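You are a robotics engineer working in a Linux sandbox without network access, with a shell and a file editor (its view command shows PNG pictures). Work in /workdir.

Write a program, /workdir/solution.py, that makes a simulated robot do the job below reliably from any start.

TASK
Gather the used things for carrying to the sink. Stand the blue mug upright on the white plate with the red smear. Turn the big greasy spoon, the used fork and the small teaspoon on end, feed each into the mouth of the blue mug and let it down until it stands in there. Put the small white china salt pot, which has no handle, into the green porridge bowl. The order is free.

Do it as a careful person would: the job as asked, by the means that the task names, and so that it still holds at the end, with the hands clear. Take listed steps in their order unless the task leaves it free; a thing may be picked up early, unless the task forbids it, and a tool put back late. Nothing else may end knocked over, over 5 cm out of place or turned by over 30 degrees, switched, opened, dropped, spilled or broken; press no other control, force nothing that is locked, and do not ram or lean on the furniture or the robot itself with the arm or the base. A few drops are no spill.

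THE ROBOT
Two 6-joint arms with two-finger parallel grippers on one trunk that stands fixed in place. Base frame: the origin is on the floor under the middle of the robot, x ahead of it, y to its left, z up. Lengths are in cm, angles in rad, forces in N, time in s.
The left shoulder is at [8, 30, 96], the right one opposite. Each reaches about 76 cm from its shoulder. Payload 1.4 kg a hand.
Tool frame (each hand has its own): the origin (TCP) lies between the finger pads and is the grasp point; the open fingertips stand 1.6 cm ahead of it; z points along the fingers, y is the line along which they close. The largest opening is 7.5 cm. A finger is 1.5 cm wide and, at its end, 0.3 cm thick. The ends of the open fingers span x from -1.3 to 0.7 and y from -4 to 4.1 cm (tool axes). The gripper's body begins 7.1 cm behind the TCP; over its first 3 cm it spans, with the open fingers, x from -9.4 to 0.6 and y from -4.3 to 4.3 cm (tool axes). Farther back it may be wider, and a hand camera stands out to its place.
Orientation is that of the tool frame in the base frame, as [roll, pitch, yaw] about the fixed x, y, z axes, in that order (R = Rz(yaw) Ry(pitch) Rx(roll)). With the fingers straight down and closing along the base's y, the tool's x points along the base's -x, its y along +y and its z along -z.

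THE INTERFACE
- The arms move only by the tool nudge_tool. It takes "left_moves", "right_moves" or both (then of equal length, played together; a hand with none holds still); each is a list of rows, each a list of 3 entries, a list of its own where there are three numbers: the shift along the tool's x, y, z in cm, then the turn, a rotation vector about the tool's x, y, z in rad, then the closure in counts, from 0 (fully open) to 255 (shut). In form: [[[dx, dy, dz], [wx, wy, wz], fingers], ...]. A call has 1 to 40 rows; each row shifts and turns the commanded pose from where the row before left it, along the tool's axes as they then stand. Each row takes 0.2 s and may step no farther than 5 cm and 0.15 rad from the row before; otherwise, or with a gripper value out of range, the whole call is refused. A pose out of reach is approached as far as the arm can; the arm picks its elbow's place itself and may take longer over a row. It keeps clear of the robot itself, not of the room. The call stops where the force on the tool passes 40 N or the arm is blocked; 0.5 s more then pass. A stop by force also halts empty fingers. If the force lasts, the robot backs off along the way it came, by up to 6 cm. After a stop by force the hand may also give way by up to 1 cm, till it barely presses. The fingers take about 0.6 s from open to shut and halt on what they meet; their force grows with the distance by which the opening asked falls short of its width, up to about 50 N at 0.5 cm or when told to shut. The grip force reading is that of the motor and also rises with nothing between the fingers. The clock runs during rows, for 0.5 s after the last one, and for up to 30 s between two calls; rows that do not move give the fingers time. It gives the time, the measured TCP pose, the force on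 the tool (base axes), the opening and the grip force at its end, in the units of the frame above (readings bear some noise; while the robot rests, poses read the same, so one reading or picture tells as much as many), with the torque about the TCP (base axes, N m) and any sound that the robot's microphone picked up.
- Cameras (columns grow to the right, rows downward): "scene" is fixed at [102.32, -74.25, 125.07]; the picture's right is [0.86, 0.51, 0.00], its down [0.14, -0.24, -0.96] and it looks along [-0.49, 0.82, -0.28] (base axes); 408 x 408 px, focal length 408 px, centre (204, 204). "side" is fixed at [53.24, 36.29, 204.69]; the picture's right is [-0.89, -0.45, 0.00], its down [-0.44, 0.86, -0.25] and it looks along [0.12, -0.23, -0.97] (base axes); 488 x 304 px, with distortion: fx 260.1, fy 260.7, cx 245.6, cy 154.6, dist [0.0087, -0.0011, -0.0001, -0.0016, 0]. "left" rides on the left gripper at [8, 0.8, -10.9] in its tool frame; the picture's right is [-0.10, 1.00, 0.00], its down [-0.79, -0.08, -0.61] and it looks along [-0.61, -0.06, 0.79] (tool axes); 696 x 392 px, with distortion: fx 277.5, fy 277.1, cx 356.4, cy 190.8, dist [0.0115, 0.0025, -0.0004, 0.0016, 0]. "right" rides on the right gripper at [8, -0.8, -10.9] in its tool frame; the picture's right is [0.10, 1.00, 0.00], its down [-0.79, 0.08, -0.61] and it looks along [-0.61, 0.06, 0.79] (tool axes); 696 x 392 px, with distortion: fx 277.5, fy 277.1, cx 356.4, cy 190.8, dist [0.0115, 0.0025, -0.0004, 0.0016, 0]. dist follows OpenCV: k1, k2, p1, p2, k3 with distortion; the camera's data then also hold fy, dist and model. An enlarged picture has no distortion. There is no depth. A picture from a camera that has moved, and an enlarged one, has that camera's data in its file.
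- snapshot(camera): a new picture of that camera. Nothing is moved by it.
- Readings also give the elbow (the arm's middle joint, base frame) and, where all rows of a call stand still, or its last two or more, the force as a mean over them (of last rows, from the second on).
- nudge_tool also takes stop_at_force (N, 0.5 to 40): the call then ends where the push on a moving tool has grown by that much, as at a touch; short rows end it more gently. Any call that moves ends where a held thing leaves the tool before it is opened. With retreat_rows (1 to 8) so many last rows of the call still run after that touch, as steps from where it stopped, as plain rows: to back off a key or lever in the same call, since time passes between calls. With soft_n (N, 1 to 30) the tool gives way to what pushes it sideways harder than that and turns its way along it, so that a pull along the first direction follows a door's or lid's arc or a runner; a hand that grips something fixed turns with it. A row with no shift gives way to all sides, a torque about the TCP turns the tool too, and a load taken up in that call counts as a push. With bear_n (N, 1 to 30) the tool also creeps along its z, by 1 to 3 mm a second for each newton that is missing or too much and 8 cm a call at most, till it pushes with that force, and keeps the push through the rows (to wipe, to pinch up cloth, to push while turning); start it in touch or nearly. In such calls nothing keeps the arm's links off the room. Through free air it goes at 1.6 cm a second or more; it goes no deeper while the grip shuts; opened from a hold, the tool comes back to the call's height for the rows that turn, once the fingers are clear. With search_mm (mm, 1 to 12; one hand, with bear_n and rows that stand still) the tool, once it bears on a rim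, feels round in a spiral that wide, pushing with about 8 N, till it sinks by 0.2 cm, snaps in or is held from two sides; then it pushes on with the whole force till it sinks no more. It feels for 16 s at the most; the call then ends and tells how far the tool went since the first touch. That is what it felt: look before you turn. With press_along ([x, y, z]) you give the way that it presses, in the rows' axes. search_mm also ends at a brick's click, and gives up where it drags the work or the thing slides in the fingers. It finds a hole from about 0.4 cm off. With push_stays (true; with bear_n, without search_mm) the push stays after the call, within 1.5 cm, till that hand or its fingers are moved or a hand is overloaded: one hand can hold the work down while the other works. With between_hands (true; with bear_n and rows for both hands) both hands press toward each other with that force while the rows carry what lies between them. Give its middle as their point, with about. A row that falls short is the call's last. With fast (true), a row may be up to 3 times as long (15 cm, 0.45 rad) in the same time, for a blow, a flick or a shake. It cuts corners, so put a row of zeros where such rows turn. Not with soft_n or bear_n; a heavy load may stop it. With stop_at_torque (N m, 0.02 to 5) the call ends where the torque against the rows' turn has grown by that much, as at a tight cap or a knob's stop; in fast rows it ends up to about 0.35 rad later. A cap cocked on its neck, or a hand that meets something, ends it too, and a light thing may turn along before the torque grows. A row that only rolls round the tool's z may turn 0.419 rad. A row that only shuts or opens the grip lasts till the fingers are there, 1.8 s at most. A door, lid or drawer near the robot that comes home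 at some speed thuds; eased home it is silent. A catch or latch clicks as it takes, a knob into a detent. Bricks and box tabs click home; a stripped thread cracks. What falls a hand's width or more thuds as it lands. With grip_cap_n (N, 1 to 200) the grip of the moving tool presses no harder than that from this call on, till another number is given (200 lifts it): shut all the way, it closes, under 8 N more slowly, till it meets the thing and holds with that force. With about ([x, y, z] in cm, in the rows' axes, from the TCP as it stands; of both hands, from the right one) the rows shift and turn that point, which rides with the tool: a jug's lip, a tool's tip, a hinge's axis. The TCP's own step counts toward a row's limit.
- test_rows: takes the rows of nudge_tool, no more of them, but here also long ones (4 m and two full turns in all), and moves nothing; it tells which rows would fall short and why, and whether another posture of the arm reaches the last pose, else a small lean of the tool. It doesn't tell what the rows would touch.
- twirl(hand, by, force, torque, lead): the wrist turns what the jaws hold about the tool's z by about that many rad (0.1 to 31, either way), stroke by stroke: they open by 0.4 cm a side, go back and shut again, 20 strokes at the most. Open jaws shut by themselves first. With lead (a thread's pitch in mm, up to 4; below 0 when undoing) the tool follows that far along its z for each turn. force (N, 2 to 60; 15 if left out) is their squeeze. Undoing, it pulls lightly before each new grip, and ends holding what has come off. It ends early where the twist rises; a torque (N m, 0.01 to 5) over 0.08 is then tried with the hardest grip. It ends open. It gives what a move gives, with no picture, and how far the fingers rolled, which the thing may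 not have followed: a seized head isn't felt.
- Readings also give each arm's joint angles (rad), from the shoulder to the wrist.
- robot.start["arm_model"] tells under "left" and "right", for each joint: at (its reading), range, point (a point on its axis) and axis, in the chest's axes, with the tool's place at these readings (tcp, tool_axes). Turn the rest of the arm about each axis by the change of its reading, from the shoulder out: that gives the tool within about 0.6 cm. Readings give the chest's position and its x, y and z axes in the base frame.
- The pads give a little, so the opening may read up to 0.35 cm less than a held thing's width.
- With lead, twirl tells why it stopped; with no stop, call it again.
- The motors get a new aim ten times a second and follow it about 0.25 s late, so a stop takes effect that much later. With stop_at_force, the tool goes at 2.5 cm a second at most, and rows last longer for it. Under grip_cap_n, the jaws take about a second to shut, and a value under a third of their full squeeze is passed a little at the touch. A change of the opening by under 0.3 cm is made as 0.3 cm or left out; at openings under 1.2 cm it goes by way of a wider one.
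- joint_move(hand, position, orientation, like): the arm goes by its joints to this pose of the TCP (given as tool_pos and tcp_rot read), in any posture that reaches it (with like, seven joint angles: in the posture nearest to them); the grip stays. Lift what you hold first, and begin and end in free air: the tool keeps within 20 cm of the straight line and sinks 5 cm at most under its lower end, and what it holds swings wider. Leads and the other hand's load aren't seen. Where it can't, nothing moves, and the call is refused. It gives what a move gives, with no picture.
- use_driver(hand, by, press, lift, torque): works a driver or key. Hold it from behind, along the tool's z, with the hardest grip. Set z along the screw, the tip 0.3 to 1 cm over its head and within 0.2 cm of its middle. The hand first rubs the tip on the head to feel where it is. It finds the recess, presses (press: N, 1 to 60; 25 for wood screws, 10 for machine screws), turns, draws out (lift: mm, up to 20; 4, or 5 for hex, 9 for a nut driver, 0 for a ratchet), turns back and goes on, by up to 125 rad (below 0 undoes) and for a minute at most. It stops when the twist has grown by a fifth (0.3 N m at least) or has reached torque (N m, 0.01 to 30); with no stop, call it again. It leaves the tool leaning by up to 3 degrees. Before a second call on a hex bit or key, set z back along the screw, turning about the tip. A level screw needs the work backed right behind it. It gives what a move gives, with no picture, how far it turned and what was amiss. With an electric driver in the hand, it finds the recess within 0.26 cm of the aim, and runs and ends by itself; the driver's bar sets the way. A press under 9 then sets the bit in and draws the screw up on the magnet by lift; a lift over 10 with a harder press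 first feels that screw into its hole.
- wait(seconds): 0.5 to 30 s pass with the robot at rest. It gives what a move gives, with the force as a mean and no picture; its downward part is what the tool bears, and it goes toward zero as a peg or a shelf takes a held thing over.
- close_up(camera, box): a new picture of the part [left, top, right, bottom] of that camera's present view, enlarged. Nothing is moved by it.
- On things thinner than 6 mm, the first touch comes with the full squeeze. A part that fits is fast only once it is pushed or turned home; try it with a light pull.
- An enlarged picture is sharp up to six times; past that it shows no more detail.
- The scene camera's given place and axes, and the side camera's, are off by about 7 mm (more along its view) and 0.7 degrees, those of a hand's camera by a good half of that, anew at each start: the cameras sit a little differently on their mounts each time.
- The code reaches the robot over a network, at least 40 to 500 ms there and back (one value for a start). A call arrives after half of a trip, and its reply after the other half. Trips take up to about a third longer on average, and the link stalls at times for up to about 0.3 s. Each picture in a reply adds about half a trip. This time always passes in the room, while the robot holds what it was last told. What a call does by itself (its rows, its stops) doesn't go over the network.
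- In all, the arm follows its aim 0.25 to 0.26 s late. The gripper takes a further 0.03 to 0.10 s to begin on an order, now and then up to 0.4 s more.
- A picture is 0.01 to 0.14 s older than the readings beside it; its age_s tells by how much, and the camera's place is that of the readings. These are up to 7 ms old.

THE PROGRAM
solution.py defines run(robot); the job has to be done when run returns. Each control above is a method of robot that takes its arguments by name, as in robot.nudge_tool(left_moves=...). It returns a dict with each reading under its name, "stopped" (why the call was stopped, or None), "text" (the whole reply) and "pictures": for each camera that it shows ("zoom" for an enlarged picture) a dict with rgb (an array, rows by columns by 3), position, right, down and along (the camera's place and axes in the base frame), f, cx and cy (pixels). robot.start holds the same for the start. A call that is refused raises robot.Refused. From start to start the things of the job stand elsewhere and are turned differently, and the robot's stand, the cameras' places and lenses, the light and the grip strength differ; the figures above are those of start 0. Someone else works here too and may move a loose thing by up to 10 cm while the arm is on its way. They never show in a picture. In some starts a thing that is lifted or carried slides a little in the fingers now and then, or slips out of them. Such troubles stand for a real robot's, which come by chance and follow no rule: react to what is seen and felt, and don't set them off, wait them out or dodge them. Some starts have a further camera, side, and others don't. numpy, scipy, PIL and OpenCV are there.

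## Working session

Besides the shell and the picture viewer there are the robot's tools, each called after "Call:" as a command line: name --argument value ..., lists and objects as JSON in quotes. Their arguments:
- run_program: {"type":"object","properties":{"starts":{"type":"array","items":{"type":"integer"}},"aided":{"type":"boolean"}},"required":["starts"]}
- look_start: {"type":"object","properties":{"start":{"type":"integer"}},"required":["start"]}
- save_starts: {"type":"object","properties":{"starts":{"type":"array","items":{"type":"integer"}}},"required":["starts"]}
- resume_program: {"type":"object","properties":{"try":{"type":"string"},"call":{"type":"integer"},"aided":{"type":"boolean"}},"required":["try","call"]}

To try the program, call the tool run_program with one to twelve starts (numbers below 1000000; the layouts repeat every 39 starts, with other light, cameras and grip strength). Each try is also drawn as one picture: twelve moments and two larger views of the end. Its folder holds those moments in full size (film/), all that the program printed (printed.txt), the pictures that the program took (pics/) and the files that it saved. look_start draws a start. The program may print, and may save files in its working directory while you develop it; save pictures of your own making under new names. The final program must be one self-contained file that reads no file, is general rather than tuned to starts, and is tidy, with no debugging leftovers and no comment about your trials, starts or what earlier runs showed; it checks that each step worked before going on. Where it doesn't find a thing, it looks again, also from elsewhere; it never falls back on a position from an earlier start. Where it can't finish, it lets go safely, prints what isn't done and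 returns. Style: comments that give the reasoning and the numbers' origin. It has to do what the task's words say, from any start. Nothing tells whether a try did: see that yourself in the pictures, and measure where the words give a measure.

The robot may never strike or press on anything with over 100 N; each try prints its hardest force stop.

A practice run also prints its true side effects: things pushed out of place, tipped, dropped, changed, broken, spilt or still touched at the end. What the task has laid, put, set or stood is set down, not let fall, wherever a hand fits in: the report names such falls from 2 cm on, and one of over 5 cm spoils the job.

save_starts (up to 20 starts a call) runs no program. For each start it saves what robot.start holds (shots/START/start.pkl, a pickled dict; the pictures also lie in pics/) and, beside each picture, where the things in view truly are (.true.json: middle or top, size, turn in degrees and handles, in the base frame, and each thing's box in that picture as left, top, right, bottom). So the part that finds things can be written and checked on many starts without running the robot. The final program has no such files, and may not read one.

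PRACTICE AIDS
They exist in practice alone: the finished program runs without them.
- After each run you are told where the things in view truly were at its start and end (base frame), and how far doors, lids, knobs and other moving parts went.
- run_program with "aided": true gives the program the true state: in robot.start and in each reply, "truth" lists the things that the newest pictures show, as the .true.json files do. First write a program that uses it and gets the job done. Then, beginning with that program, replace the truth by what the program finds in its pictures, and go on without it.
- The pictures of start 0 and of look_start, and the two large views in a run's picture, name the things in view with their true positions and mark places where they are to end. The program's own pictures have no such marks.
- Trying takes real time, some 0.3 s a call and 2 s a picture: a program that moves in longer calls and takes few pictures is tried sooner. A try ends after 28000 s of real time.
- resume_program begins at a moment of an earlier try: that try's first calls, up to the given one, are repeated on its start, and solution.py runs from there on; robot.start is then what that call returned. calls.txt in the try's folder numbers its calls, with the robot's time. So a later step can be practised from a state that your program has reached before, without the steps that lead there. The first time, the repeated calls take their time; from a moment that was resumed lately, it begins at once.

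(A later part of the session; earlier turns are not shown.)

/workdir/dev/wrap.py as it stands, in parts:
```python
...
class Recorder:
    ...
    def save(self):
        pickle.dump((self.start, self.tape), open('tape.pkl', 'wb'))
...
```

Call:
run_program --starts '[400,401,402,403,404,406,407,408,410,411,412,413]' --aided false

```text
start 400: the program ran to its end; ended at 613 s after 361 calls; force stops 0; side effects: none; picture: runs/031_start400/film.png
truly, at the start (base frame, cm): used mug middle [65.8, -23.9, 94.7], turned 110.0 degrees; used side plate middle [47.3, 6.8, 91.0], turned -171.0 degrees; greasy spoon middle [46.5, -16.6, 90.9], turned 94.0 degrees; mug dirty top [66.4, -25.6, 90.7], turned 110.0 degrees; teaspoon middle [55.8, -14.2, 90.7], turned -92.0 degrees; used fork middle [54.3, 29.5, 91.1], turned -90.0 degrees; china salt pot middle [45.5, 50.9, 93.7], turned -58.0 degrees; porridge bowl middle [70.4, 40.5, 93.4], turned 144.0 degrees; top drawer middle [62.5, -31.6, 77.4], slid to 0.0 (shut 0.0, open 42.0); dish brush middle [67.2, -45.0, 92.0], turned -86.0 degrees; second drawer middle [62.4, -31.6, 60.9], slid to 0.0 (shut 0.0, open 42.0); right crockery cupboard door middle [42.7, 16.5, 49.0], turned to 0.0 degrees (shut 0.0, open 90.0)
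truly, at the end (base frame, cm): used mug middle [46.5, 8.6, 95.4], turned 133.0 degrees; used side plate middle [47.3, 6.8, 91.0], turned -171.0 degrees; greasy spoon middle [49.8, 9.1, 99.2], turned -153.0 degrees; mug dirty top [47.7, 7.3, 91.3], turned 133.0 degrees; teaspoon middle [48.4, 7.8, 97.7], turned -168.0 degrees; used fork middle [50.2, 8.4, 99.5], turned -162.0 degrees; china salt pot middle [70.4, 40.8, 94.5], turned -29.0 degrees; porridge bowl middle [70.4, 40.5, 93.4], turned 143.0 degrees
truly, parts that move: top drawer slides from 0 (shut) to 420 (open) mm: 0 at the start, 0 to 0 on the way, 0 at the end; second drawer slides from 0 (shut) to 420 (open) mm: 0 at the start, 0 to 0 on the way, 0 at the end; right crockery cupboard door turns from 0 (shut) to 90 (open) degrees: 0 at the start, 0 to 0 on the way, 0 at the end; kettle switch turns from 0 (shut) to 14 (open) degrees: 0 at the start, 0 to 0 on the way, 0 at the end; blender speed dial turns from 0 (shut) to 120 (open) degrees: 0 at the start, 0 to 0 on the way, 0 at the end; kitchen scale tare button slides from 0 (shut) to 2 (open) mm: -0 at the start, -0 to -0 on the way, -0 at the end; dial turns from 0 (shut) to 355 (open) degrees: 0 at the start, 0 to 0 on the way, 0 at the end; kettle lid turns from 0 (shut) to 82 (open) degrees: -0 at the start, -0 to -0 on the way, -0 at the end
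Setback: the left arm was stopped: stopped in row 6 (left hand): the held thing left the tool; the commanded pose is now the measured one.
Setback: the teaspoon is not where it was.

start 401: the program ran to its end; ended at 498 s after 299 calls; force stops 0; side effects: none; picture: runs/031_start401/film.png
truly, at the start (base frame, cm): used mug middle [66.1, -27.8, 94.7], turned 180.0 degrees; used side plate middle [57.0, 5.0, 91.0], turned -90.0 degrees; greasy spoon middle [60.8, -10.8, 90.9], turned 169.0 degrees; mug dirty top [67.9, -27.8, 90.7], turned 180.0 degrees; teaspoon middle [47.2, -21.1, 90.7], turned 170.0 degrees; used fork middle [55.3, 33.7, 91.1], turned 82.0 degrees; china salt pot middle [45.7, 40.4, 93.7], turned 141.0 degrees; porridge bowl middle [74.2, 36.5, 93.4], turned -160.0 degrees; top drawer middle [62.5, -36.6, 77.4], slid to 0.0 (shut 0.0, open 42.0); second drawer middle [62.4, -36.6, 60.9], slid to 0.0 (shut 0.0, open 42.0); dish brush middle [67.2, -50.0, 92.0], turned -86.0 degrees
truly, at the end (base frame, cm): used mug middle [56.2, 3.7, 95.4], turned -130.0 degrees; used side plate middle [57.0, 5.0, 91.0], turned -90.0 degrees; greasy spoon middle [59.7, 5.9, 99.4], turned 178.0 degrees; mug dirty top [57.3, 5.1, 91.3], turned -130.0 degrees; teaspoon middle [58.5, 3.2, 97.5], turned -177.0 degrees; used fork middle [60.0, 4.6, 99.5], turned 164.0 degrees; china salt pot middle [74.3, 36.5, 94.5], turned 161.0 degrees; porridge bowl middle [74.2, 36.5, 93.4], turned -161.0 degrees
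truly, parts that move: top drawer slides from 0 (shut) to 420 (open) mm: 0 at the start, 0 to 0 on the way, 0 at the end; second drawer slides from 0 (shut) to 420 (open) mm: 0 at the start, 0 to 0 on the way, 0 at the end; kitchen scale tare button slides from 0 (shut) to 2 (open) mm: -0 at the start, -0 to -0 on the way, -0 at the end; dial turns from 0 (shut) to 355 (open) degrees: 0 at the start, 0 to 0 on the way, 0 at the end; kettle switch turns from 0 (shut) to 14 (open) degrees: 0 at the start, 0 to 0 on the way, 0 at the end; blender speed dial turns from 0 (shut) to 120 (open) degrees: 0 at the start, 0 to 0 on the way, 0 at the end; kettle lid turns from 0 (shut) to 82 (open) degrees: -0 at the start, -0 to -0 on the way, -0 at the end

start 402: the program ran to its end; ended at 653 s after 335 calls; force stops 0; side effects: none; picture: runs/031_start402/film.png
truly, at the start (base frame, cm): used mug middle [70.0, 41.6, 94.7], turned -85.0 degrees; used side plate middle [40.3, 47.4, 91.0], turned -45.0 degrees; greasy spoon middle [49.5, 33.7, 90.9], turned 41.0 degrees; mug dirty top [69.9, 43.4, 90.7], turned -85.0 degrees; teaspoon middle [59.9, 18.3, 90.7], turned 121.0 degrees; used fork middle [18.0, 66.8, 91.1], turned -32.0 degrees; china salt pot middle [10.7, 57.3, 93.7], turned 20.0 degrees; porridge bowl middle [26.2, 84.4, 93.4], turned -88.0 degrees; mug of coffee middle [44.2, 67.5, 94.7], turned -75.0 degrees; dial middle [49.5, 79.2, 94.8], turned to 0.0 degrees (shut 0.0, open 355.0); kitchen timer middle [49.5, 79.2, 91.7], turned -45.0 degrees
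truly, at the end (base frame, cm): used mug middle [40.6, 45.8, 95.4], turned -95.0 degrees; used side plate middle [40.3, 47.4, 91.0], turned -45.0 degrees; greasy spoon middle [44.3, 48.4, 99.8], turned -135.0 degrees; mug dirty top [40.8, 47.6, 91.3], turned -95.0 degrees; teaspoon middle [40.5, 48.6, 97.4], turned -116.0 degrees; used fork middle [42.0, 49.9, 99.4], turned -118.0 degrees; china salt pot middle [26.4, 84.6, 94.5], turned -7.0 degrees; porridge bowl middle [26.2, 84.4, 93.4], turned -88.0 degrees; mug of coffee middle [44.2, 67.5, 94.7], turned -75.0 degrees
truly, parts that move: dial turns from 0 (shut) to 355 (open) degrees: 0 at the start, 0 to 0 on the way, 0 at the end; kettle switch turns from 0 (shut) to 14 (open) degrees: 0 at the start, 0 to 0 on the way, 0 at the end; kettle lid turns from 0 (shut) to 82 (open) degrees: -0 at the start, -0 to -0 on the way, -0 at the end; blender speed dial turns from 0 (shut) to 120 (open) degrees: 0 at the start, 0 to 0 on the way, 0 at the end; kitchen scale tare button slides from 0 (shut) to 2 (open) mm: -0 at the start, -0 to -0 on the way, -0 at the end; top drawer slides from 0 (shut) to 420 (open) mm: 0 at the start, 0 to 0 on the way, 0 at the end; second drawer slides from 0 (shut) to 420 (open) mm: 0 at the start, 0 to 0 on the way, 0 at the end
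Setback: the big spoon does not go down far enough.

start 403: the program ran to its end; ended at 797 s after 428 calls; force stops 0; side effects: none; picture: runs/031_start403/film.png
truly, at the start (base frame, cm): used mug middle [68.9, -19.6, 94.7], turned -135.0 degrees; used side plate middle [57.0, 0.0, 91.0], turned -90.0 degrees; greasy spoon middle [45.2, -27.2, 90.9], turned 85.0 degrees; mug dirty top [70.2, -18.3, 90.7], turned -135.0 degrees; teaspoon middle [55.8, -37.3, 90.7], turned 114.0 degrees; used fork middle [48.0, 18.5, 91.1], turned -179.0 degrees; china salt pot middle [46.1, 26.2, 93.7], turned -67.0 degrees; porridge bowl middle [67.8, 38.7, 93.4], turned 171.0 degrees; top drawer middle [62.5, -41.6, 77.4], slid to 0.0 (shut 0.0, open 42.0); second drawer middle [62.4, -41.6, 60.9], slid to 0.0 (shut 0.0, open 42.0)
truly, at the end (base frame, cm): used mug middle [56.5, -1.7, 95.4], turned -111.0 degrees; used side plate middle [57.0, 0.0, 91.0], turned -90.0 degrees; greasy spoon middle [59.3, -0.4, 99.5], turned 178.0 degrees; mug dirty top [57.1, 0.0, 91.3], turned -111.0 degrees; teaspoon middle [57.5, -0.2, 98.0], turned 178.0 degrees; used fork middle [59.8, 0.0, 99.4], turned -177.0 degrees; china salt pot middle [68.1, 38.6, 94.5], turned -17.0 degrees; porridge bowl middle [67.8, 38.7, 93.4], turned 171.0 degrees
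truly, parts that move: top drawer slides from 0 (shut) to 420 (open) mm: 0 at the start, 0 to 0 on the way, 0 at the end; second drawer slides from 0 (shut) to 420 (open) mm: 0 at the start, 0 to 0 on the way, 0 at the end; blender speed dial turns from 0 (shut) to 120 (open) degrees: 0 at the start, 0 to 0 on the way, 0 at the end; dial turns from 0 (shut) to 355 (open) degrees: 0 at the start, 0 to 0 on the way, 0 at the end; kitchen scale tare button slides from 0 (shut) to 2 (open) mm: -0 at the start, -0 to -0 on the way, -0 at the end; kettle switch turns from 0 (shut) to 14 (open) degrees: 0 at the start, 0 to 0 on the way, 0 at the end; kettle lid turns from 0 (shut) to 82 (open) degrees: -0 at the start, -0 to -0 on the way, -0 at the end
Setback: the right arm was stopped: stopped in row 6 (right hand): the held thing left the tool; the commanded pose is now the measured one.
Setback: the left arm was stopped: stopped in row 5 (left hand): the held thing left the tool; the commanded pose is now the measured one.
Setback: the left arm was stopped: stopped in row 8 (left hand): the held thing left the tool; the commanded pose is now the measured one.

start 404: the program ran to its end; ended at 416 s after 247 calls; force stops 0; side effects: none; picture: runs/031_start404/film.png
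truly, at the start (base frame, cm): used mug middle [66.8, -29.5, 94.7], turned 157.0 degrees; used side plate middle [47.0, 5.0, 91.0], turned -90.0 degrees; greasy spoon middle [32.7, -17.3, 90.9], turned -102.0 degrees; mug dirty top [68.5, -30.2, 90.7], turned 157.0 degrees; teaspoon middle [43.7, -16.1, 90.7], turned 55.0 degrees; used fork middle [44.7, 27.3, 91.1], turned -103.0 degrees; china salt pot middle [34.6, 28.5, 93.7], turned -171.0 degrees; porridge bowl middle [63.0, 38.4, 93.4], turned 127.0 degrees; dish brush middle [57.2, -50.0, 92.0], turned -86.0 degrees; mug of coffee middle [64.0, 16.5, 94.7], turned -120.0 degrees; top drawer middle [52.5, -36.6, 77.4], slid to 0.0 (shut 0.0, open 42.0)
truly, at the end (base frame, cm): used mug middle [45.8, 5.4, 95.4], turned -174.0 degrees; used side plate middle [47.0, 5.0, 91.0], turned -90.0 degrees; greasy spoon middle [50.4, 6.1, 99.2], turned 178.0 degrees; mug dirty top [47.6, 5.6, 91.3], turned -174.0 degrees; teaspoon middle [47.6, 4.1, 97.7], turned 133.0 degrees; used fork middle [49.9, 4.3, 99.4], turned 152.0 degrees; china salt pot middle [63.0, 38.5, 94.5], turned -162.0 degrees; porridge bowl middle [63.0, 38.4, 93.4], turned 127.0 degrees; dish brush middle [57.2, -50.0, 92.0], turned -86.0 degrees
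truly, parts that move: top drawer slides from 0 (shut) to 420 (open) mm: 0 at the start, 0 to 0 on the way, 0 at the end; dial turns from 0 (shut) to 355 (open) degrees: 0 at the start, 0 to 0 on the way, 0 at the end; blender speed dial turns from 0 (shut) to 120 (open) degrees: 0 at the start, 0 to 0 on the way, 0 at the end; kitchen scale tare button slides from 0 (shut) to 2 (open) mm: -0 at the start, -0 to -0 on the way, -0 at the end; kettle switch turns from 0 (shut) to 14 (open) degrees: 0 at the start, 0 to 0 on the way, 0 at the end; kettle lid turns from 0 (shut) to 82 (open) degrees: -0 at the start, -0 to -0 on the way, -0 at the end; spray bottle trigger turns from 0 (shut) to 20 (open) degrees: -0 at the start, -0 to -0 on the way, -0 at the end; second drawer slides from 0 (shut) to 420 (open) mm: 0 at the start, 0 to 0 on the way, 0 at the end

start 406: the program ran to its end; ended at 440 s after 262 calls; force stops 0; side effects: none; picture: runs/031_start406/film.png
truly, at the start (base frame, cm): used mug middle [65.8, -29.0, 94.7], turned 172.0 degrees; used side plate middle [52.0, 0.0, 91.0], turned -90.0 degrees; greasy spoon middle [47.0, -17.0, 90.9], turned -90.0 degrees; mug dirty top [67.6, -29.2, 90.7], turned 172.0 degrees; teaspoon middle [37.5, -24.8, 90.7], turned -87.0 degrees; used fork middle [49.7, 26.4, 91.1], turned -84.0 degrees; china salt pot middle [41.0, 30.9, 93.7], turned -130.0 degrees; porridge bowl middle [68.8, 37.0, 93.4], turned 151.0 degrees; top drawer middle [57.5, -41.6, 77.4], slid to 0.0 (shut 0.0, open 42.0); second drawer middle [57.4, -41.6, 60.9], slid to 0.0 (shut 0.0, open 42.0)
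truly, at the end (base frame, cm): used mug middle [50.2, 0.4, 95.4], turned -178.0 degrees; used side plate middle [52.0, 0.0, 91.0], turned -90.0 degrees; greasy spoon middle [54.9, 1.3, 99.3], turned 179.0 degrees; mug dirty top [52.0, 0.5, 91.3], turned -178.0 degrees; teaspoon middle [52.9, 1.7, 97.6], turned -173.0 degrees; used fork middle [54.4, -0.8, 99.4], turned 147.0 degrees; china salt pot middle [69.1, 37.2, 94.5], turned 175.0 degrees; porridge bowl middle [68.8, 37.0, 93.4], turned 151.0 degrees
truly, parts that move: top drawer slides from 0 (shut) to 420 (open) mm: 0 at the start, 0 to 0 on the way, 0 at the end; second drawer slides from 0 (shut) to 420 (open) mm: 0 at the start, 0 to 0 on the way, 0 at the end; kitchen scale tare button slides from 0 (shut) to 2 (open) mm: -0 at the start, -0 to -0 on the way, -0 at the end; blender speed dial turns from 0 (shut) to 120 (open) degrees: 0 at the start, 0 to 0 on the way, 0 at the end; dial turns from 0 (shut) to 355 (open) degrees: 0 at the start, 0 to 0 on the way, 0 at the end; kettle switch turns from 0 (shut) to 14 (open) degrees: 0 at the start, 0 to 0 on the way, 0 at the end; kettle lid turns from 0 (shut) to 82 (open) degrees: -0 at the start, -0 to -0 on the way, -0 at the end

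start 407: the program ran to its end; ended at 713 s after 400 calls; force stops 0; side effects: none; picture: runs/031_start407/film.png
truly, at the start (base frame, cm): used mug middle [71.3, -31.8, 94.7], turned 155.0 degrees; used side plate middle [48.0, -7.6, 91.0], turned 8.0 degrees; greasy spoon middle [49.5, -28.3, 90.9], turned 156.0 degrees; mug dirty top [72.9, -32.6, 90.7], turned 155.0 degrees; teaspoon middle [53.7, -41.4, 90.7], turned 158.0 degrees; used fork middle [54.3, 14.5, 91.1], turned -90.0 degrees; china salt pot middle [45.3, 33.4, 93.7], turned 135.0 degrees; porridge bowl middle [72.2, 29.5, 93.4], turned 128.0 degrees; top drawer middle [62.5, -46.6, 77.4], slid to 0.0 (shut 0.0, open 42.0); left crockery cupboard door middle [42.7, 46.2, 49.0], turned to 0.0 degrees (shut 0.0, open 100.0); second drawer middle [62.4, -46.6, 60.9], slid to 0.0 (shut 0.0, open 42.0)
truly, at the end (base frame, cm): used mug middle [47.2, -7.1, 95.4], turned 178.0 degrees; used side plate middle [48.0, -7.6, 91.0], turned 8.0 degrees; greasy spoon middle [52.2, -7.4, 99.4], turned 158.0 degrees; mug dirty top [49.0, -7.2, 91.3], turned 178.0 degrees; teaspoon middle [50.1, -6.6, 97.6], turned -178.0 degrees; used fork middle [51.0, -8.9, 99.4], turned 137.0 degrees; china salt pot middle [72.4, 29.8, 94.5], turned 63.0 degrees; porridge bowl middle [72.2, 29.5, 93.4], turned 128.0 degrees
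truly, parts that move: top drawer slides from 0 (shut) to 420 (open) mm: 0 at the start, 0 to 0 on the way, 0 at the end; left crockery cupboard door turns from 0 (shut) to 100 (open) degrees: 0 at the start, 0 to 0 on the way, 0 at the end; second drawer slides from 0 (shut) to 420 (open) mm: 0 at the start, 0 to 0 on the way, 0 at the end; blender speed dial turns from 0 (shut) to 120 (open) degrees: 0 at the start, 0 to 0 on the way, 0 at the end; kitchen scale tare button slides from 0 (shut) to 2 (open) mm: -0 at the start, -0 to -0 on the way, -0 at the end; kettle switch turns from 0 (shut) to 14 (open) degrees: 0 at the start, 0 to 0 on the way, 0 at the end; dial turns from 0 (shut) to 355 (open) degrees: 0 at the start, 0 to 0 on the way, 0 at the end
Setback: the fork is not where it was.
Setback: the left arm was stopped: stopped in row 7 (left hand): the held thing left the tool; the commanded pose is now the measured one.
Setback: the right arm was stopped: stopped in row 7 (right hand): the held thing left the tool; the commanded pose is now the measured one.

start 408: the program ran to its end; ended at 566 s after 326 calls; force stops 0; side effects: none; picture: runs/031_start408/film.png
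truly, at the start (base frame, cm): used mug middle [66.0, -22.0, 94.7], turned 38.0 degrees; used side plate middle [54.6, 10.1, 91.0], turned -178.0 degrees; greasy spoon middle [53.5, -4.7, 90.9], turned -178.0 degrees; mug dirty top [64.6, -23.1, 90.7], turned 38.0 degrees; teaspoon middle [45.2, -17.8, 90.7], turned 10.0 degrees; used fork middle [46.1, 26.6, 91.1], turned 161.0 degrees; china salt pot middle [49.3, 41.9, 93.7], turned -166.0 degrees; porridge bowl middle [73.9, 41.9, 93.4], turned 160.0 degrees; top drawer middle [62.5, -31.6, 77.4], slid to 0.0 (shut 0.0, open 42.0); dish brush middle [67.2, -45.0, 92.0], turned -86.0 degrees; second drawer middle [62.4, -31.6, 60.9], slid to 0.0 (shut 0.0, open 42.0); right crockery cupboard door middle [42.7, 16.5, 49.0], turned to 0.0 degrees (shut 0.0, open 90.0); mug of coffee middle [74.0, 21.5, 94.7], turned -120.0 degrees
truly, at the end (base frame, cm): used mug middle [55.6, 12.3, 95.4], turned 80.0 degrees; used side plate middle [54.6, 10.1, 91.0], turned -178.0 degrees; greasy spoon middle [58.0, 10.3, 99.2], turned 176.0 degrees; mug dirty top [55.3, 10.5, 91.3], turned 80.0 degrees; teaspoon middle [56.4, 12.7, 97.6], turned 177.0 degrees; used fork middle [57.9, 9.3, 99.7], turned 151.0 degrees; china salt pot middle [74.5, 42.2, 94.5], turned -179.0 degrees; porridge bowl middle [73.9, 41.9, 93.4], turned 160.0 degrees
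truly, parts that move: top drawer slides from 0 (shut) to 420 (open) mm: 0 at the start, 0 to 0 on the way, 0 at the end; second drawer slides from 0 (shut) to 420 (open) mm: 0 at the start, 0 to 0 on the way, 0 at the end; right crockery cupboard door turns from 0 (shut) to 90 (open) degrees: 0 at the start, 0 to 0 on the way, 0 at the end; kettle switch turns from 0 (shut) to 14 (open) degrees: 0 at the start, 0 to 0 on the way, 0 at the end; kitchen scale tare button slides from 0 (shut) to 2 (open) mm: -0 at the start, -0 to -0 on the way, -0 at the end; blender speed dial turns from 0 (shut) to 120 (open) degrees: 0 at the start, 0 to 0 on the way, 0 at the end; dial turns from 0 (shut) to 355 (open) degrees: 0 at the start, 0 to 0 on the way, 0 at the end; kettle lid turns from 0 (shut) to 82 (open) degrees: -0 at the start, -0 to -0 on the way, -0 at the end
Setback: the teaspoon does not go down far enough.

start 410: the program ran to its end; ended at 523 s after 260 calls; force stops 0; side effects: none; picture: runs/031_start410/film.png
truly, at the start (base frame, cm): used mug middle [65.4, -19.9, 94.7], turned -140.0 degrees; used side plate middle [52.0, 0.0, 91.0], turned -90.0 degrees; greasy spoon middle [37.2, -22.0, 90.9], turned -88.0 degrees; mug dirty top [66.8, -18.7, 90.7], turned -140.0 degrees; teaspoon middle [48.9, -16.7, 90.7], turned 171.0 degrees; used fork middle [44.2, 17.5, 91.1], turned -24.0 degrees; china salt pot middle [45.3, 30.6, 93.7], turned -27.0 degrees; porridge bowl middle [63.1, 35.7, 93.4], turned -28.0 degrees; top drawer middle [57.5, -41.6, 77.4], slid to 0.0 (shut 0.0, open 42.0); mug of coffee middle [69.0, 11.5, 94.7], turned -120.0 degrees; second drawer middle [57.4, -41.6, 60.9], slid to 0.0 (shut 0.0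, open 42.0); right crockery cupboard door middle [37.7, 6.5, 49.0], turned to 0.0 degrees (shut 0.0, open 90.0); kitchen scale tare button middle [64.7, 52.1, 91.9], slid to -0.0 (shut 0.0, open 0.2)
truly, at the end (base frame, cm): used mug middle [52.3, -1.1, 95.4], turned -99.0 degrees; used side plate middle [52.0, 0.0, 91.0], turned -90.0 degrees; greasy spoon middle [55.4, 1.2, 99.1], turned -168.0 degrees; mug dirty top [52.6, 0.7, 91.3], turned -99.0 degrees; teaspoon middle [53.6, 0.2, 97.6], turned 179.0 degrees; used fork middle [55.0, 2.0, 99.4], turned -153.0 degrees; china salt pot middle [64.1, 35.8, 94.5], turned 21.0 degrees; porridge bowl middle [63.1, 35.7, 93.4], turned -28.0 degrees
truly, parts that move: top drawer slides from 0 (shut) to 420 (open) mm: 0 at the start, 0 to 0 on the way, 0 at the end; second drawer slides from 0 (shut) to 420 (open) mm: 0 at the start, 0 to 0 on the way, 0 at the end; right crockery cupboard door turns from 0 (shut) to 90 (open) degrees: 0 at the start, 0 to 0 on the way, 0 at the end; kitchen scale tare button slides from 0 (shut) to 2 (open) mm: -0 at the start, -0 to -0 on the way, -0 at the end; dial turns from 0 (shut) to 355 (open) degrees: 0 at the start, 0 to 0 on the way, 0 at the end; blender speed dial turns from 0 (shut) to 120 (open) degrees: 0 at the start, 0 to 0 on the way, 0 at the end; kettle switch turns from 0 (shut) to 14 (open) degrees: 0 at the start, 0 to 0 on the way, 0 at the end; kettle lid turns from 0 (shut) to 82 (open) degrees: -0 at the start, -0 to -0 on the way, -0 at the end

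start 411: the program ran to its end; ended at 586 s after 303 calls; force stops 0; side effects: none; picture: runs/031_start411/film.png
truly, at the start (base frame, cm): used mug middle [69.7, -18.5, 94.7], turned -63.0 degrees; used side plate middle [57.0, 0.0, 91.0], turned -90.0 degrees; greasy spoon middle [44.6, -17.9, 90.9], turned -151.0 degrees; mug dirty top [68.9, -16.9, 90.7], turned -63.0 degrees; teaspoon middle [55.4, -36.8, 90.7], turned -45.0 degrees; used fork middle [47.7, 16.8, 91.1], turned 175.0 degrees; china salt pot middle [46.5, 30.2, 93.7], turned -93.0 degrees; porridge bowl middle [71.7, 37.0, 93.4], turned -132.0 degrees; top drawer middle [62.5, -41.6, 77.4], slid to 0.0 (shut 0.0, open 42.0); second drawer middle [62.4, -41.6, 60.9], slid to 0.0 (shut 0.0, open 42.0)
truly, at the end (base frame, cm): used mug middle [59.2, -0.3, 95.4], turned -34.0 degrees; used side plate middle [57.0, 0.0, 91.0], turned -90.0 degrees; greasy spoon middle [60.6, 1.0, 99.2], turned 179.0 degrees; mug dirty top [57.8, 0.7, 91.3], turned -34.0 degrees; teaspoon middle [58.7, 1.5, 97.6], turned -169.0 degrees; used fork middle [60.4, 0.3, 99.4], turned 169.0 degrees; china salt pot middle [72.5, 37.6, 94.5], turned -120.0 degrees; porridge bowl middle [71.7, 37.0, 93.4], turned -132.0 degrees
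truly, parts that move: top drawer slides from 0 (shut) to 420 (open) mm: 0 at the start, 0 to 0 on the way, 0 at the end; second drawer slides from 0 (shut) to 420 (open) mm: 0 at the start, 0 to 0 on the way, 0 at the end; kitchen scale tare button slides from 0 (shut) to 2 (open) mm: -0 at the start, -0 to -0 on the way, -0 at the end; dial turns from 0 (shut) to 355 (open) degrees: 0 at the start, 0 to 0 on the way, 0 at the end; blender speed dial turns from 0 (shut) to 120 (open) degrees: 0 at the start, 0 to 0 on the way, 0 at the end; kettle switch turns from 0 (shut) to 14 (open) degrees: 0 at the start, 0 to 0 on the way, 0 at the end; kettle lid turns from 0 (shut) to 82 (open) degrees: -0 at the start, -0 to -0 on the way, -0 at the end; right crockery cupboard door turns from 0 (shut) to 90 (open) degrees: 0 at the start, 0 to 0 on the way, 0 at the end

start 412: the program ran to its end; ended at 1457 s after 596 calls; force stops 0; side effects: none; picture: runs/031_start412/film.png
truly, at the start (base frame, cm): used mug middle [34.1, -78.2, 94.7], turned 112.0 degrees; used side plate middle [43.8, -43.8, 91.0], turned -135.0 degrees; greasy spoon middle [34.4, -59.9, 90.9], turned 133.0 degrees; mug dirty top [34.8, -79.9, 90.7], turned 112.0 degrees; teaspoon middle [14.5, -57.6, 90.7], turned 53.0 degrees; used fork middle [53.7, -19.9, 91.1], turned 106.0 degrees; china salt pot middle [62.2, -4.3, 93.7], turned -130.0 degrees; porridge bowl middle [78.3, -34.9, 93.4], turned -165.0 degrees; top drawer middle [18.3, -77.1, 77.4], slid to 0.0 (shut 0.0, open 42.0); dish brush middle [12.2, -89.9, 92.0], turned -131.0 degrees
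truly, at the end (base frame, cm): used mug middle [43.2, -42.7, 95.4], turned 131.0 degrees; used side plate middle [43.8, -43.8, 91.0], turned -135.0 degrees; greasy spoon middle [45.7, -45.8, 99.5], turned 123.0 degrees; mug dirty top [44.3, -44.0, 91.3], turned 131.0 degrees; teaspoon middle [45.0, -44.1, 98.0], turned 128.0 degrees; used fork middle [45.6, -46.3, 99.4], turned 121.0 degrees; china salt pot middle [77.3, -35.0, 94.9], turned -161.0 degrees; porridge bowl middle [78.3, -34.9, 93.4], turned -165.0 degrees
truly, parts that move: top drawer slides from 0 (shut) to 420 (open) mm: 0 at the start, 0 to 0 on the way, 0 at the end; dial turns from 0 (shut) to 355 (open) degrees: 0 at the start, 0 to 0 on the way, 0 at the end; kettle switch turns from 0 (shut) to 14 (open) degrees: 0 at the start, 0 to 0 on the way, 0 at the end; kettle lid turns from 0 (shut) to 82 (open) degrees: -0 at the start, -0 to -0 on the way, -0 at the end; kitchen scale tare button slides from 0 (shut) to 2 (open) mm: -0 at the start, -0 to -0 on the way, -0 at the end; blender speed dial turns from 0 (shut) to 120 (open) degrees: 0 at the start, 0 to 0 on the way, 0 at the end; second drawer slides from 0 (shut) to 420 (open) mm: 0 at the start, 0 to 0 on the way, 0 at the end; spray bottle trigger turns from 0 (shut) to 20 (open) degrees: -0 at the start, -0 to -0 on the way, -0 at the end
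Setback: the right arm was stopped: stopped in row 2 (right hand): the held thing left the tool; the commanded pose is now the measured one.
Setback: the right arm was stopped: stopped in row 13 (right hand): the held thing left the tool; the commanded pose is now the measured one.
Setback: the right arm was stopped: stopped in row 8 (right hand): the held thing left the tool; the commanded pose is now the measured one.
Setback: the salt pot is not where it was.
Setback: the salt pot is not where it was.
Setback: the salt pot is not where it was.
Setback: the salt pot is not where it was.
Setback: the salt pot is not where it was.
Setback: the salt pot is not where it was.
Not done: the salt pot has not been put into the green bowl.

start 413: the program ran to its end; ended at 734 s after 343 calls; force stops 0; side effects: none; picture: runs/031_start413/film.png
truly, at the start (base frame, cm): used mug middle [68.9, -25.7, 94.7], turned 37.0 degrees; used side plate middle [52.0, 0.0, 91.0], turned -90.0 degrees; greasy spoon middle [47.9, -20.8, 90.9], turned -45.0 degrees; mug dirty top [67.5, -26.8, 90.7], turned 37.0 degrees; teaspoon middle [47.6, -36.9, 90.7], turned -22.0 degrees; used fork middle [51.4, 21.2, 91.1], turned 88.0 degrees; china salt pot middle [41.4, 28.8, 93.7], turned 157.0 degrees; porridge bowl middle [62.8, 28.2, 93.4], turned -86.0 degrees; top drawer middle [57.5, -41.6, 77.4], slid to 0.0 (shut 0.0, open 42.0); second drawer middle [57.4, -41.6, 60.9], slid to 0.0 (shut 0.0, open 42.0); left crockery cupboard door middle [37.7, 51.2, 49.0], turned to 0.0 degrees (shut 0.0, open 100.0)
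truly, at the end (base frame, cm): used mug middle [53.8, 2.3, 95.4], turned 51.0 degrees; used side plate middle [52.0, 0.0, 91.0], turned -90.0 degrees; greasy spoon middle [55.8, 1.3, 99.3], turned 174.0 degrees; mug dirty top [52.7, 0.9, 91.3], turned 51.0 degrees; teaspoon middle [53.7, 1.0, 97.7], turned 175.0 degrees; used fork middle [55.0, -0.4, 99.5], turned 146.0 degrees; china salt pot middle [62.9, 28.2, 94.5], turned 166.0 degrees; porridge bowl middle [62.8, 28.2, 93.4], turned -86.0 degrees
truly, parts that move: top drawer slides from 0 (shut) to 420 (open) mm: 0 at the start, 0 to 0 on the way, 0 at the end; second drawer slides from 0 (shut) to 420 (open) mm: 0 at the start, 0 to 0 on the way, 0 at the end; left crockery cupboard door turns from 0 (shut) to 100 (open) degrees: 0 at the start, 0 to 0 on the way, 0 at the end; kitchen scale tare button slides from 0 (shut) to 2 (open) mm: -0 at the start, -0 to -0 on the way, -0 at the end; blender speed dial turns from 0 (shut) to 120 (open) degrees: 0 at the start, 0 to 0 on the way, 0 at the end; dial turns from 0 (shut) to 355 (open) degrees: 0 at the start, 0 to 0 on the way, 0 at the end; kettle switch turns from 0 (shut) to 14 (open) degrees: 0 at the start, 0 to 0 on the way, 0 at the end; kettle lid turns from 0 (shut) to 82 (open) degrees: -0 at the start, -0 to -0 on the way, -0 at the end
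Setback: the right arm was stopped: stopped in row 8 (right hand): the held thing left the tool; the commanded pose is now the measured one.
```

View /workdir/runs/031_start412/film.png

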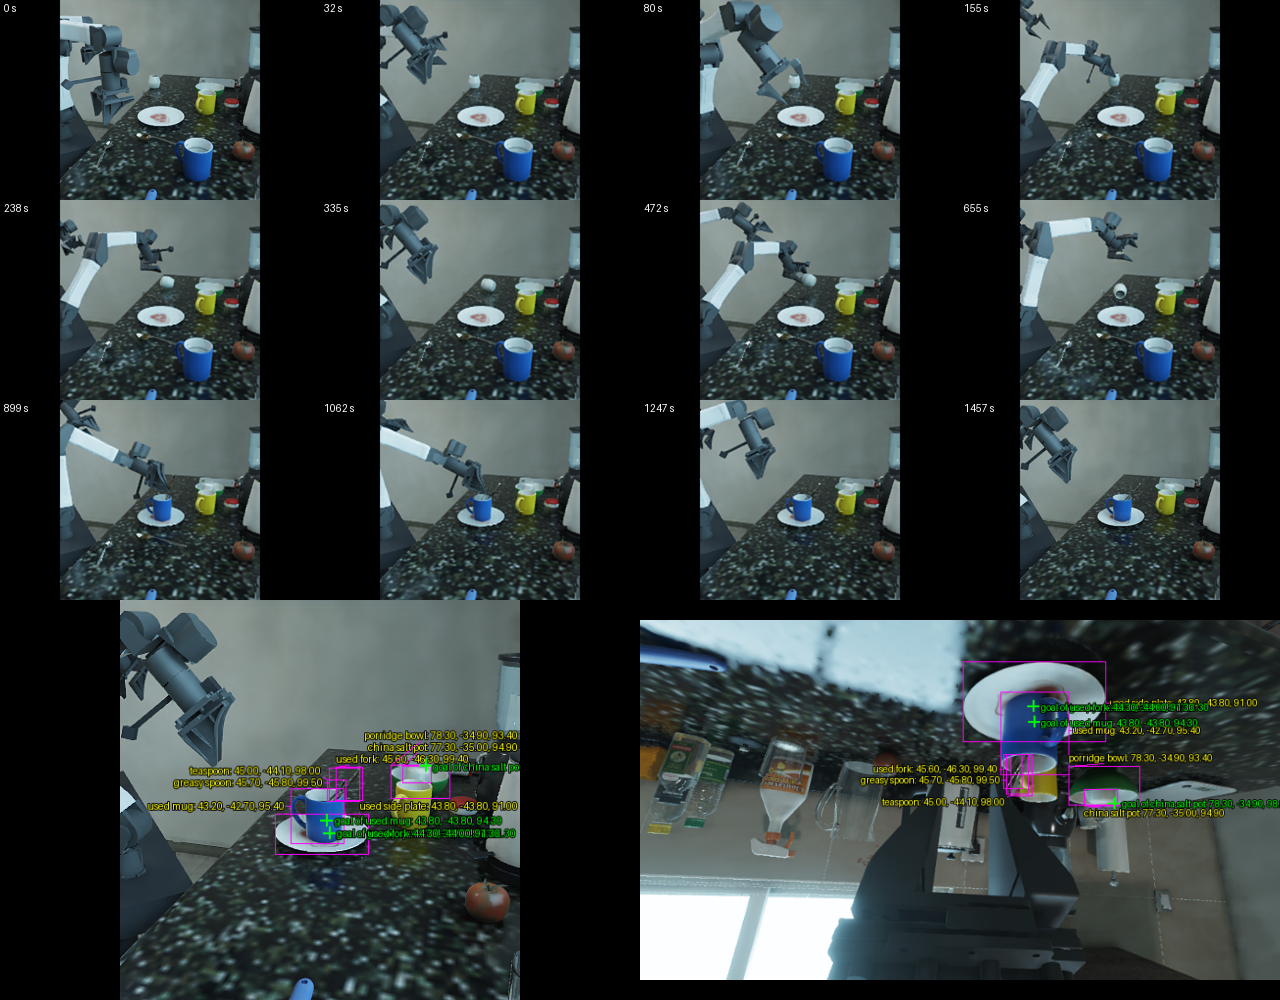

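```bash
cd /workdir/runs/031_start412; ls; wc -l calls.txt; cut -c1-150 calls.txt | awk 'NR>60 && NR<330' | grep -v 'close_up\|snapshot' | head -150; ls pics | wc -l
```

```text
calls.txt
film
film.png
pics
printed.txt
solution.py
596 calls.txt
61 151.5 s nudge_tool
62 153.1 s nudge_tool
63 155.4 s nudge_tool
64 156.9 s nudge_tool
65 159.1 s nudge_tool
66 160.4 s nudge_tool
67 162.1 s nudge_tool
68 164.9 s nudge_tool
69 169.6 s nudge_tool
70 171.8 s nudge_tool
71 176.9 s nudge_tool
74 183.7 s nudge_tool
76 191.1 s nudge_tool
78 197.6 s nudge_tool
79 201.7 s nudge_tool
81 205.9 s nudge_tool
83 211.7 s nudge_tool
84 225.7 s nudge_tool
85 230.3 s nudge_tool
86 236.3 s nudge_tool
91 241.0 s nudge_tool
96 245.4 s nudge_tool
97 246.8 s nudge_tool
98 248.2 s nudge_tool
99 249.7 s nudge_tool
100 251.1 s nudge_tool
101 252.4 s nudge_tool
102 254.0 s nudge_tool
103 255.3 s nudge_tool
104 257.5 s nudge_tool
105 258.9 s nudge_tool
106 260.9 s nudge_tool
107 263.5 s nudge_tool
108 265.0 s nudge_tool
113 273.1 s nudge_tool
114 277.5 s nudge_tool
115 278.8 s nudge_tool
116 280.6 s nudge_tool
117 283.3 s nudge_tool
118 287.7 s nudge_tool
119 292.4 s nudge_tool
122 299.8 s nudge_tool
124 308.1 s nudge_tool
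126 315.6 s nudge_tool
127 320.4 s nudge_tool
129 329.1 s nudge_tool
131 335.3 s nudge_tool
136 352.9 s nudge_tool
138 356.0 s nudge_tool
140 359.2 s nudge_tool
142 366.8 s nudge_tool
144 374.5 s nudge_tool
145 379.9 s nudge_tool
147 383.9 s nudge_tool
149 388.0 s nudge_tool
151 395.8 s nudge_tool
153 400.6 s nudge_tool
154 421.7 s nudge_tool
155 424.5 s nudge_tool
156 429.7 s nudge_tool
161 434.6 s nudge_tool
166 439.4 s nudge_tool
167 440.7 s nudge_tool
168 442.3 s nudge_tool
169 443.6 s nudge_tool
170 445.2 s nudge_tool
171 446.8 s nudge_tool
172 448.2 s nudge_tool
173 449.6 s nudge_tool
174 450.9 s nudge_tool
175 452.5 s nudge_tool
176 454.0 s nudge_tool
177 455.6 s nudge_tool
178 457.7 s nudge_tool
179 460.0 s nudge_tool
180 461.6 s nudge_tool
185 472.0 s nudge_tool
186 474.8 s nudge_tool
187 476.1 s nudge_tool
188 478.1 s nudge_tool
189 480.8 s nudge_tool
190 486.8 s nudge_tool
191 491.5 s nudge_tool
194 499.3 s nudge_tool
196 507.2 s nudge_tool
198 514.6 s nudge_tool
199 519.2 s nudge_tool
201 527.5 s nudge_tool
203 533.6 s nudge_tool
207 548.3 s nudge_tool
209 552.4 s nudge_tool
211 555.9 s nudge_tool
213 563.8 s nudge_tool
215 570.6 s nudge_tool
216 574.9 s nudge_tool
218 578.3 s nudge_tool
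220 585.9 s nudge_tool
222 589.7 s nudge_tool
224 595.9 s nudge_tool
225 610.5 s nudge_tool
226 614.1 s nudge_tool
227 618.2 s nudge_tool
232 624.6 s nudge_tool
233 628.6 s nudge_tool
236 636.0 s nudge_tool
238 642.6 s nudge_tool
240 649.3 s nudge_tool
241 654.7 s nudge_tool
243 658.5 s nudge_tool
245 665.3 s nudge_tool
246 675.0 s nudge_tool
247 678.5 s nudge_tool
248 682.9 s nudge_tool
253 687.7 s nudge_tool
258 692.4 s nudge_tool
259 693.8 s nudge_tool
260 695.1 s nudge_tool
261 696.5 s nudge_tool
262 697.9 s nudge_tool
263 699.4 s nudge_tool
264 700.8 s nudge_tool
265 702.9 s nudge_tool
266 704.5 s nudge_tool
267 706.8 s nudge_tool
268 708.4 s nudge_tool
269 709.7 s nudge_tool
274 717.3 s nudge_tool
275 721.2 s nudge_tool
276 722.6 s nudge_tool
277 724.0 s nudge_tool
282 730.3 s nudge_tool
283 733.4 s nudge_tool
284 734.8 s nudge_tool
285 736.1 s nudge_tool
286 737.4 s nudge_tool
287 738.8 s nudge_tool
288 741.8 s nudge_tool
289 743.9 s nudge_tool
290 745.3 s nudge_tool
291 747.9 s nudge_tool
292 750.6 s nudge_tool
296 757.1 s nudge_tool
297 760.3 s nudge_tool
298 765.7 s nudge_tool
302 769.4 s nudge_tool
303 770.9 s nudge_tool
304 772.3 s nudge_tool
305 773.9 s nudge_tool
306 775.2 s nudge_tool
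307 776.8 s nudge_tool
576
```

```bash
cd /workdir/runs/031_start412; ls pics | grep -v json | tr '\n' ' ' | cut -c1-6000; echo; cat printed.txt | cut -c1-200
```

```text
000_left.png 000_right.png 000_scene.png 000_side.png 004_scene.png 005_side.png 006_zoom.png 007_zoom.png 008_zoom.png 009_zoom.png 010_zoom.png 011_zoom.png 013_zoom.png 016_left.png 018_left.png 021_left.png 024_left.png 026_left.png 029_left.png 031_left.png 035_right.png 038_right.png 040_right.png 043_right.png 045_right.png 049_right.png 051_right.png 059_zoom.png 060_zoom.png 061_zoom.png 066_zoom.png 067_zoom.png 068_zoom.png 069_zoom.png 091_zoom.png 092_zoom.png 094_left.png 097_left.png 101_right.png 103_right.png 109_zoom.png 110_zoom.png 111_zoom.png 113_zoom.png 115_zoom.png 116_zoom.png 117_zoom.png 118_zoom.png 134_zoom.png 135_zoom.png 136_zoom.png 137_right.png 146_zoom.png 147_zoom.png 150_left.png 152_left.png 156_right.png 158_right.png 161_zoom.png 162_zoom.png 163_zoom.png 164_zoom.png 167_left.png 169_left.png 171_left.png 173_left.png 177_right.png 179_right.png 181_right.png 184_right.png 190_zoom.png 191_zoom.png 192_zoom.png 193_zoom.png 195_zoom.png 196_zoom.png 197_zoom.png 198_zoom.png 215_zoom.png 216_zoom.png 217_zoom.png 218_right.png 227_zoom.png 228_zoom.png 231_left.png 233_left.png 236_right.png 239_right.png 241_zoom.png 242_zoom.png 243_zoom.png 245_left.png 247_left.png 250_left.png 252_left.png 255_right.png 257_right.png 260_right.png 262_right.png 268_zoom.png 269_zoom.png 270_zoom.png 271_zoom.png 274_zoom.png 275_zoom.png 277_left.png 279_left.png 283_right.png 285_right.png 290_zoom.png 291_zoom.png 292_zoom.png 293_zoom.png 295_zoom.png 296_zoom.png 297_zoom.png 299_zoom.png 312_zoom.png 313_zoom.png 314_zoom.png 315_right.png 320_zoom.png 321_zoom.png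 322_zoom.png 324_right.png 336_zoom.png 337_zoom.png 338_zoom.png 343_zoom.png 344_zoom.png 345_right.png 356_zoom.png 357_zoom.png 358_right.png 362_zoom.png 363_zoom.png 364_zoom.png 365_right.png 373_zoom.png 374_zoom.png 375_zoom.png 376_right.png 380_zoom.png 381_zoom.png 382_zoom.png 383_zoom.png 385_zoom.png 386_zoom.png 387_zoom.png 388_zoom.png 404_zoom.png 405_zoom.png 406_zoom.png 407_right.png 411_zoom.png 412_zoom.png 413_zoom.png 414_right.png 423_zoom.png 424_zoom.png 425_zoom.png 426_zoom.png 430_zoom.png 431_zoom.png 432_zoom.png 433_zoom.png 435_zoom.png 436_zoom.png 437_zoom.png 438_zoom.png 447_zoom.png 448_zoom.png 449_zoom.png 450_right.png 453_zoom.png 454_zoom.png 455_zoom.png 456_right.png 466_zoom.png 467_zoom.png 468_zoom.png 473_zoom.png 474_zoom.png 475_zoom.png 476_zoom.png 478_zoom.png 479_zoom.png 480_zoom.png 481_zoom.png 487_zoom.png 488_zoom.png 489_zoom.png 490_right.png 493_zoom.png 494_zoom.png 495_zoom.png 496_right.png 504_zoom.png 505_zoom.png 506_zoom.png 509_zoom.png 510_zoom.png 511_zoom.png 512_zoom.png 513_zoom.png 514_zoom.png 515_zoom.png 516_zoom.png 518_left.png 520_left.png 523_right.png 526_right.png 528_zoom.png 529_zoom.png 530_zoom.png 531_zoom.png 533_left.png 535_left.png 537_left.png 539_left.png 542_right.png 544_right.png 547_right.png 549_right.png 551_zoom.png 552_zoom.png 553_zoom.png 554_zoom.png 555_zoom.png 556_zoom.png 557_zoom.png 558_zoom.png 560_left.png 562_left.png 564_left.png 566_left.png 568_left.png 570_left.png 573_right.png 576_right.png 578_right.png 580_right.png 582_right.png 584_right.png 586_right.png 588_right.png 590_zoom.png 591_zoom.png 592_zoom.png 593_zoom.png 594_zoom.png 595_zoom.png 596_zoom.png 597_zoom.png 600_left.png 602_left.png 605_right.png 607_right.png 609_zoom.png 610_zoom.png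 611_zoom.png 612_zoom.png 613_zoom.png 614_zoom.png 615_zoom.png 616_zoom.png 618_left.png 620_left.png 624_right.png 626_right.png 628_zoom.png 629_zoom.png 630_zoom.png 631_zoom.png 632_zoom.png 633_zoom.png 634_zoom.png 635_zoom.png 637_left.png 639_left.png 642_right.png 644_right.png 646_zoom.png 647_zoom.png 648_zoom.png 649_zoom.png 650_zoom.png 651_zoom.png 

Setback: the right arm was stopped: stopped in row 2 (right hand): the held thing left the tool; the commanded pose is now the measured one.
Setback: the right arm was stopped: stopped in row 13 (right hand): the held thing left the tool; the commanded pose is now the measured one.
Setback: the right arm was stopped: stopped in row 8 (right hand): the held thing left the tool; the commanded pose is now the measured one.
Setback: the salt pot is not where it was.
Setback: the salt pot is not where it was.
Setback: the salt pot is not where it was.
Setback: the salt pot is not where it was.
Setback: the salt pot is not where it was.
Setback: the salt pot is not where it was.
Not done: the salt pot has not been put into the green bowl.
```

```bash
cd /workdir/runs/031_start412; python3 - <<'E'
from PIL import Image, ImageDraw
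names="295_zoom 296_zoom 297_zoom 299_zoom 312_zoom 313_zoom 314_zoom 320_zoom 321_zoom 322_zoom 324_right 336_zoom 337_zoom 338_zoom 343_zoom 344_zoom 345_right 504_zoom 505_zoom 506_zoom".split()
W,H=320,240
im=Image.new('RGB',(W*5,H*4))
for k,n in enumerate(names):
    p=Image.open(f'pics/{n}.png').convert('RGB'); p.thumbnail((W,H))
    ImageDraw.Draw(p).text((2,2),n,fill=(255,0,0))
    im.paste(p,((k%5)*W,(k//5)*H))
im.save('/workdir/dev/m412.png')
E
```

```text
(no output)
```

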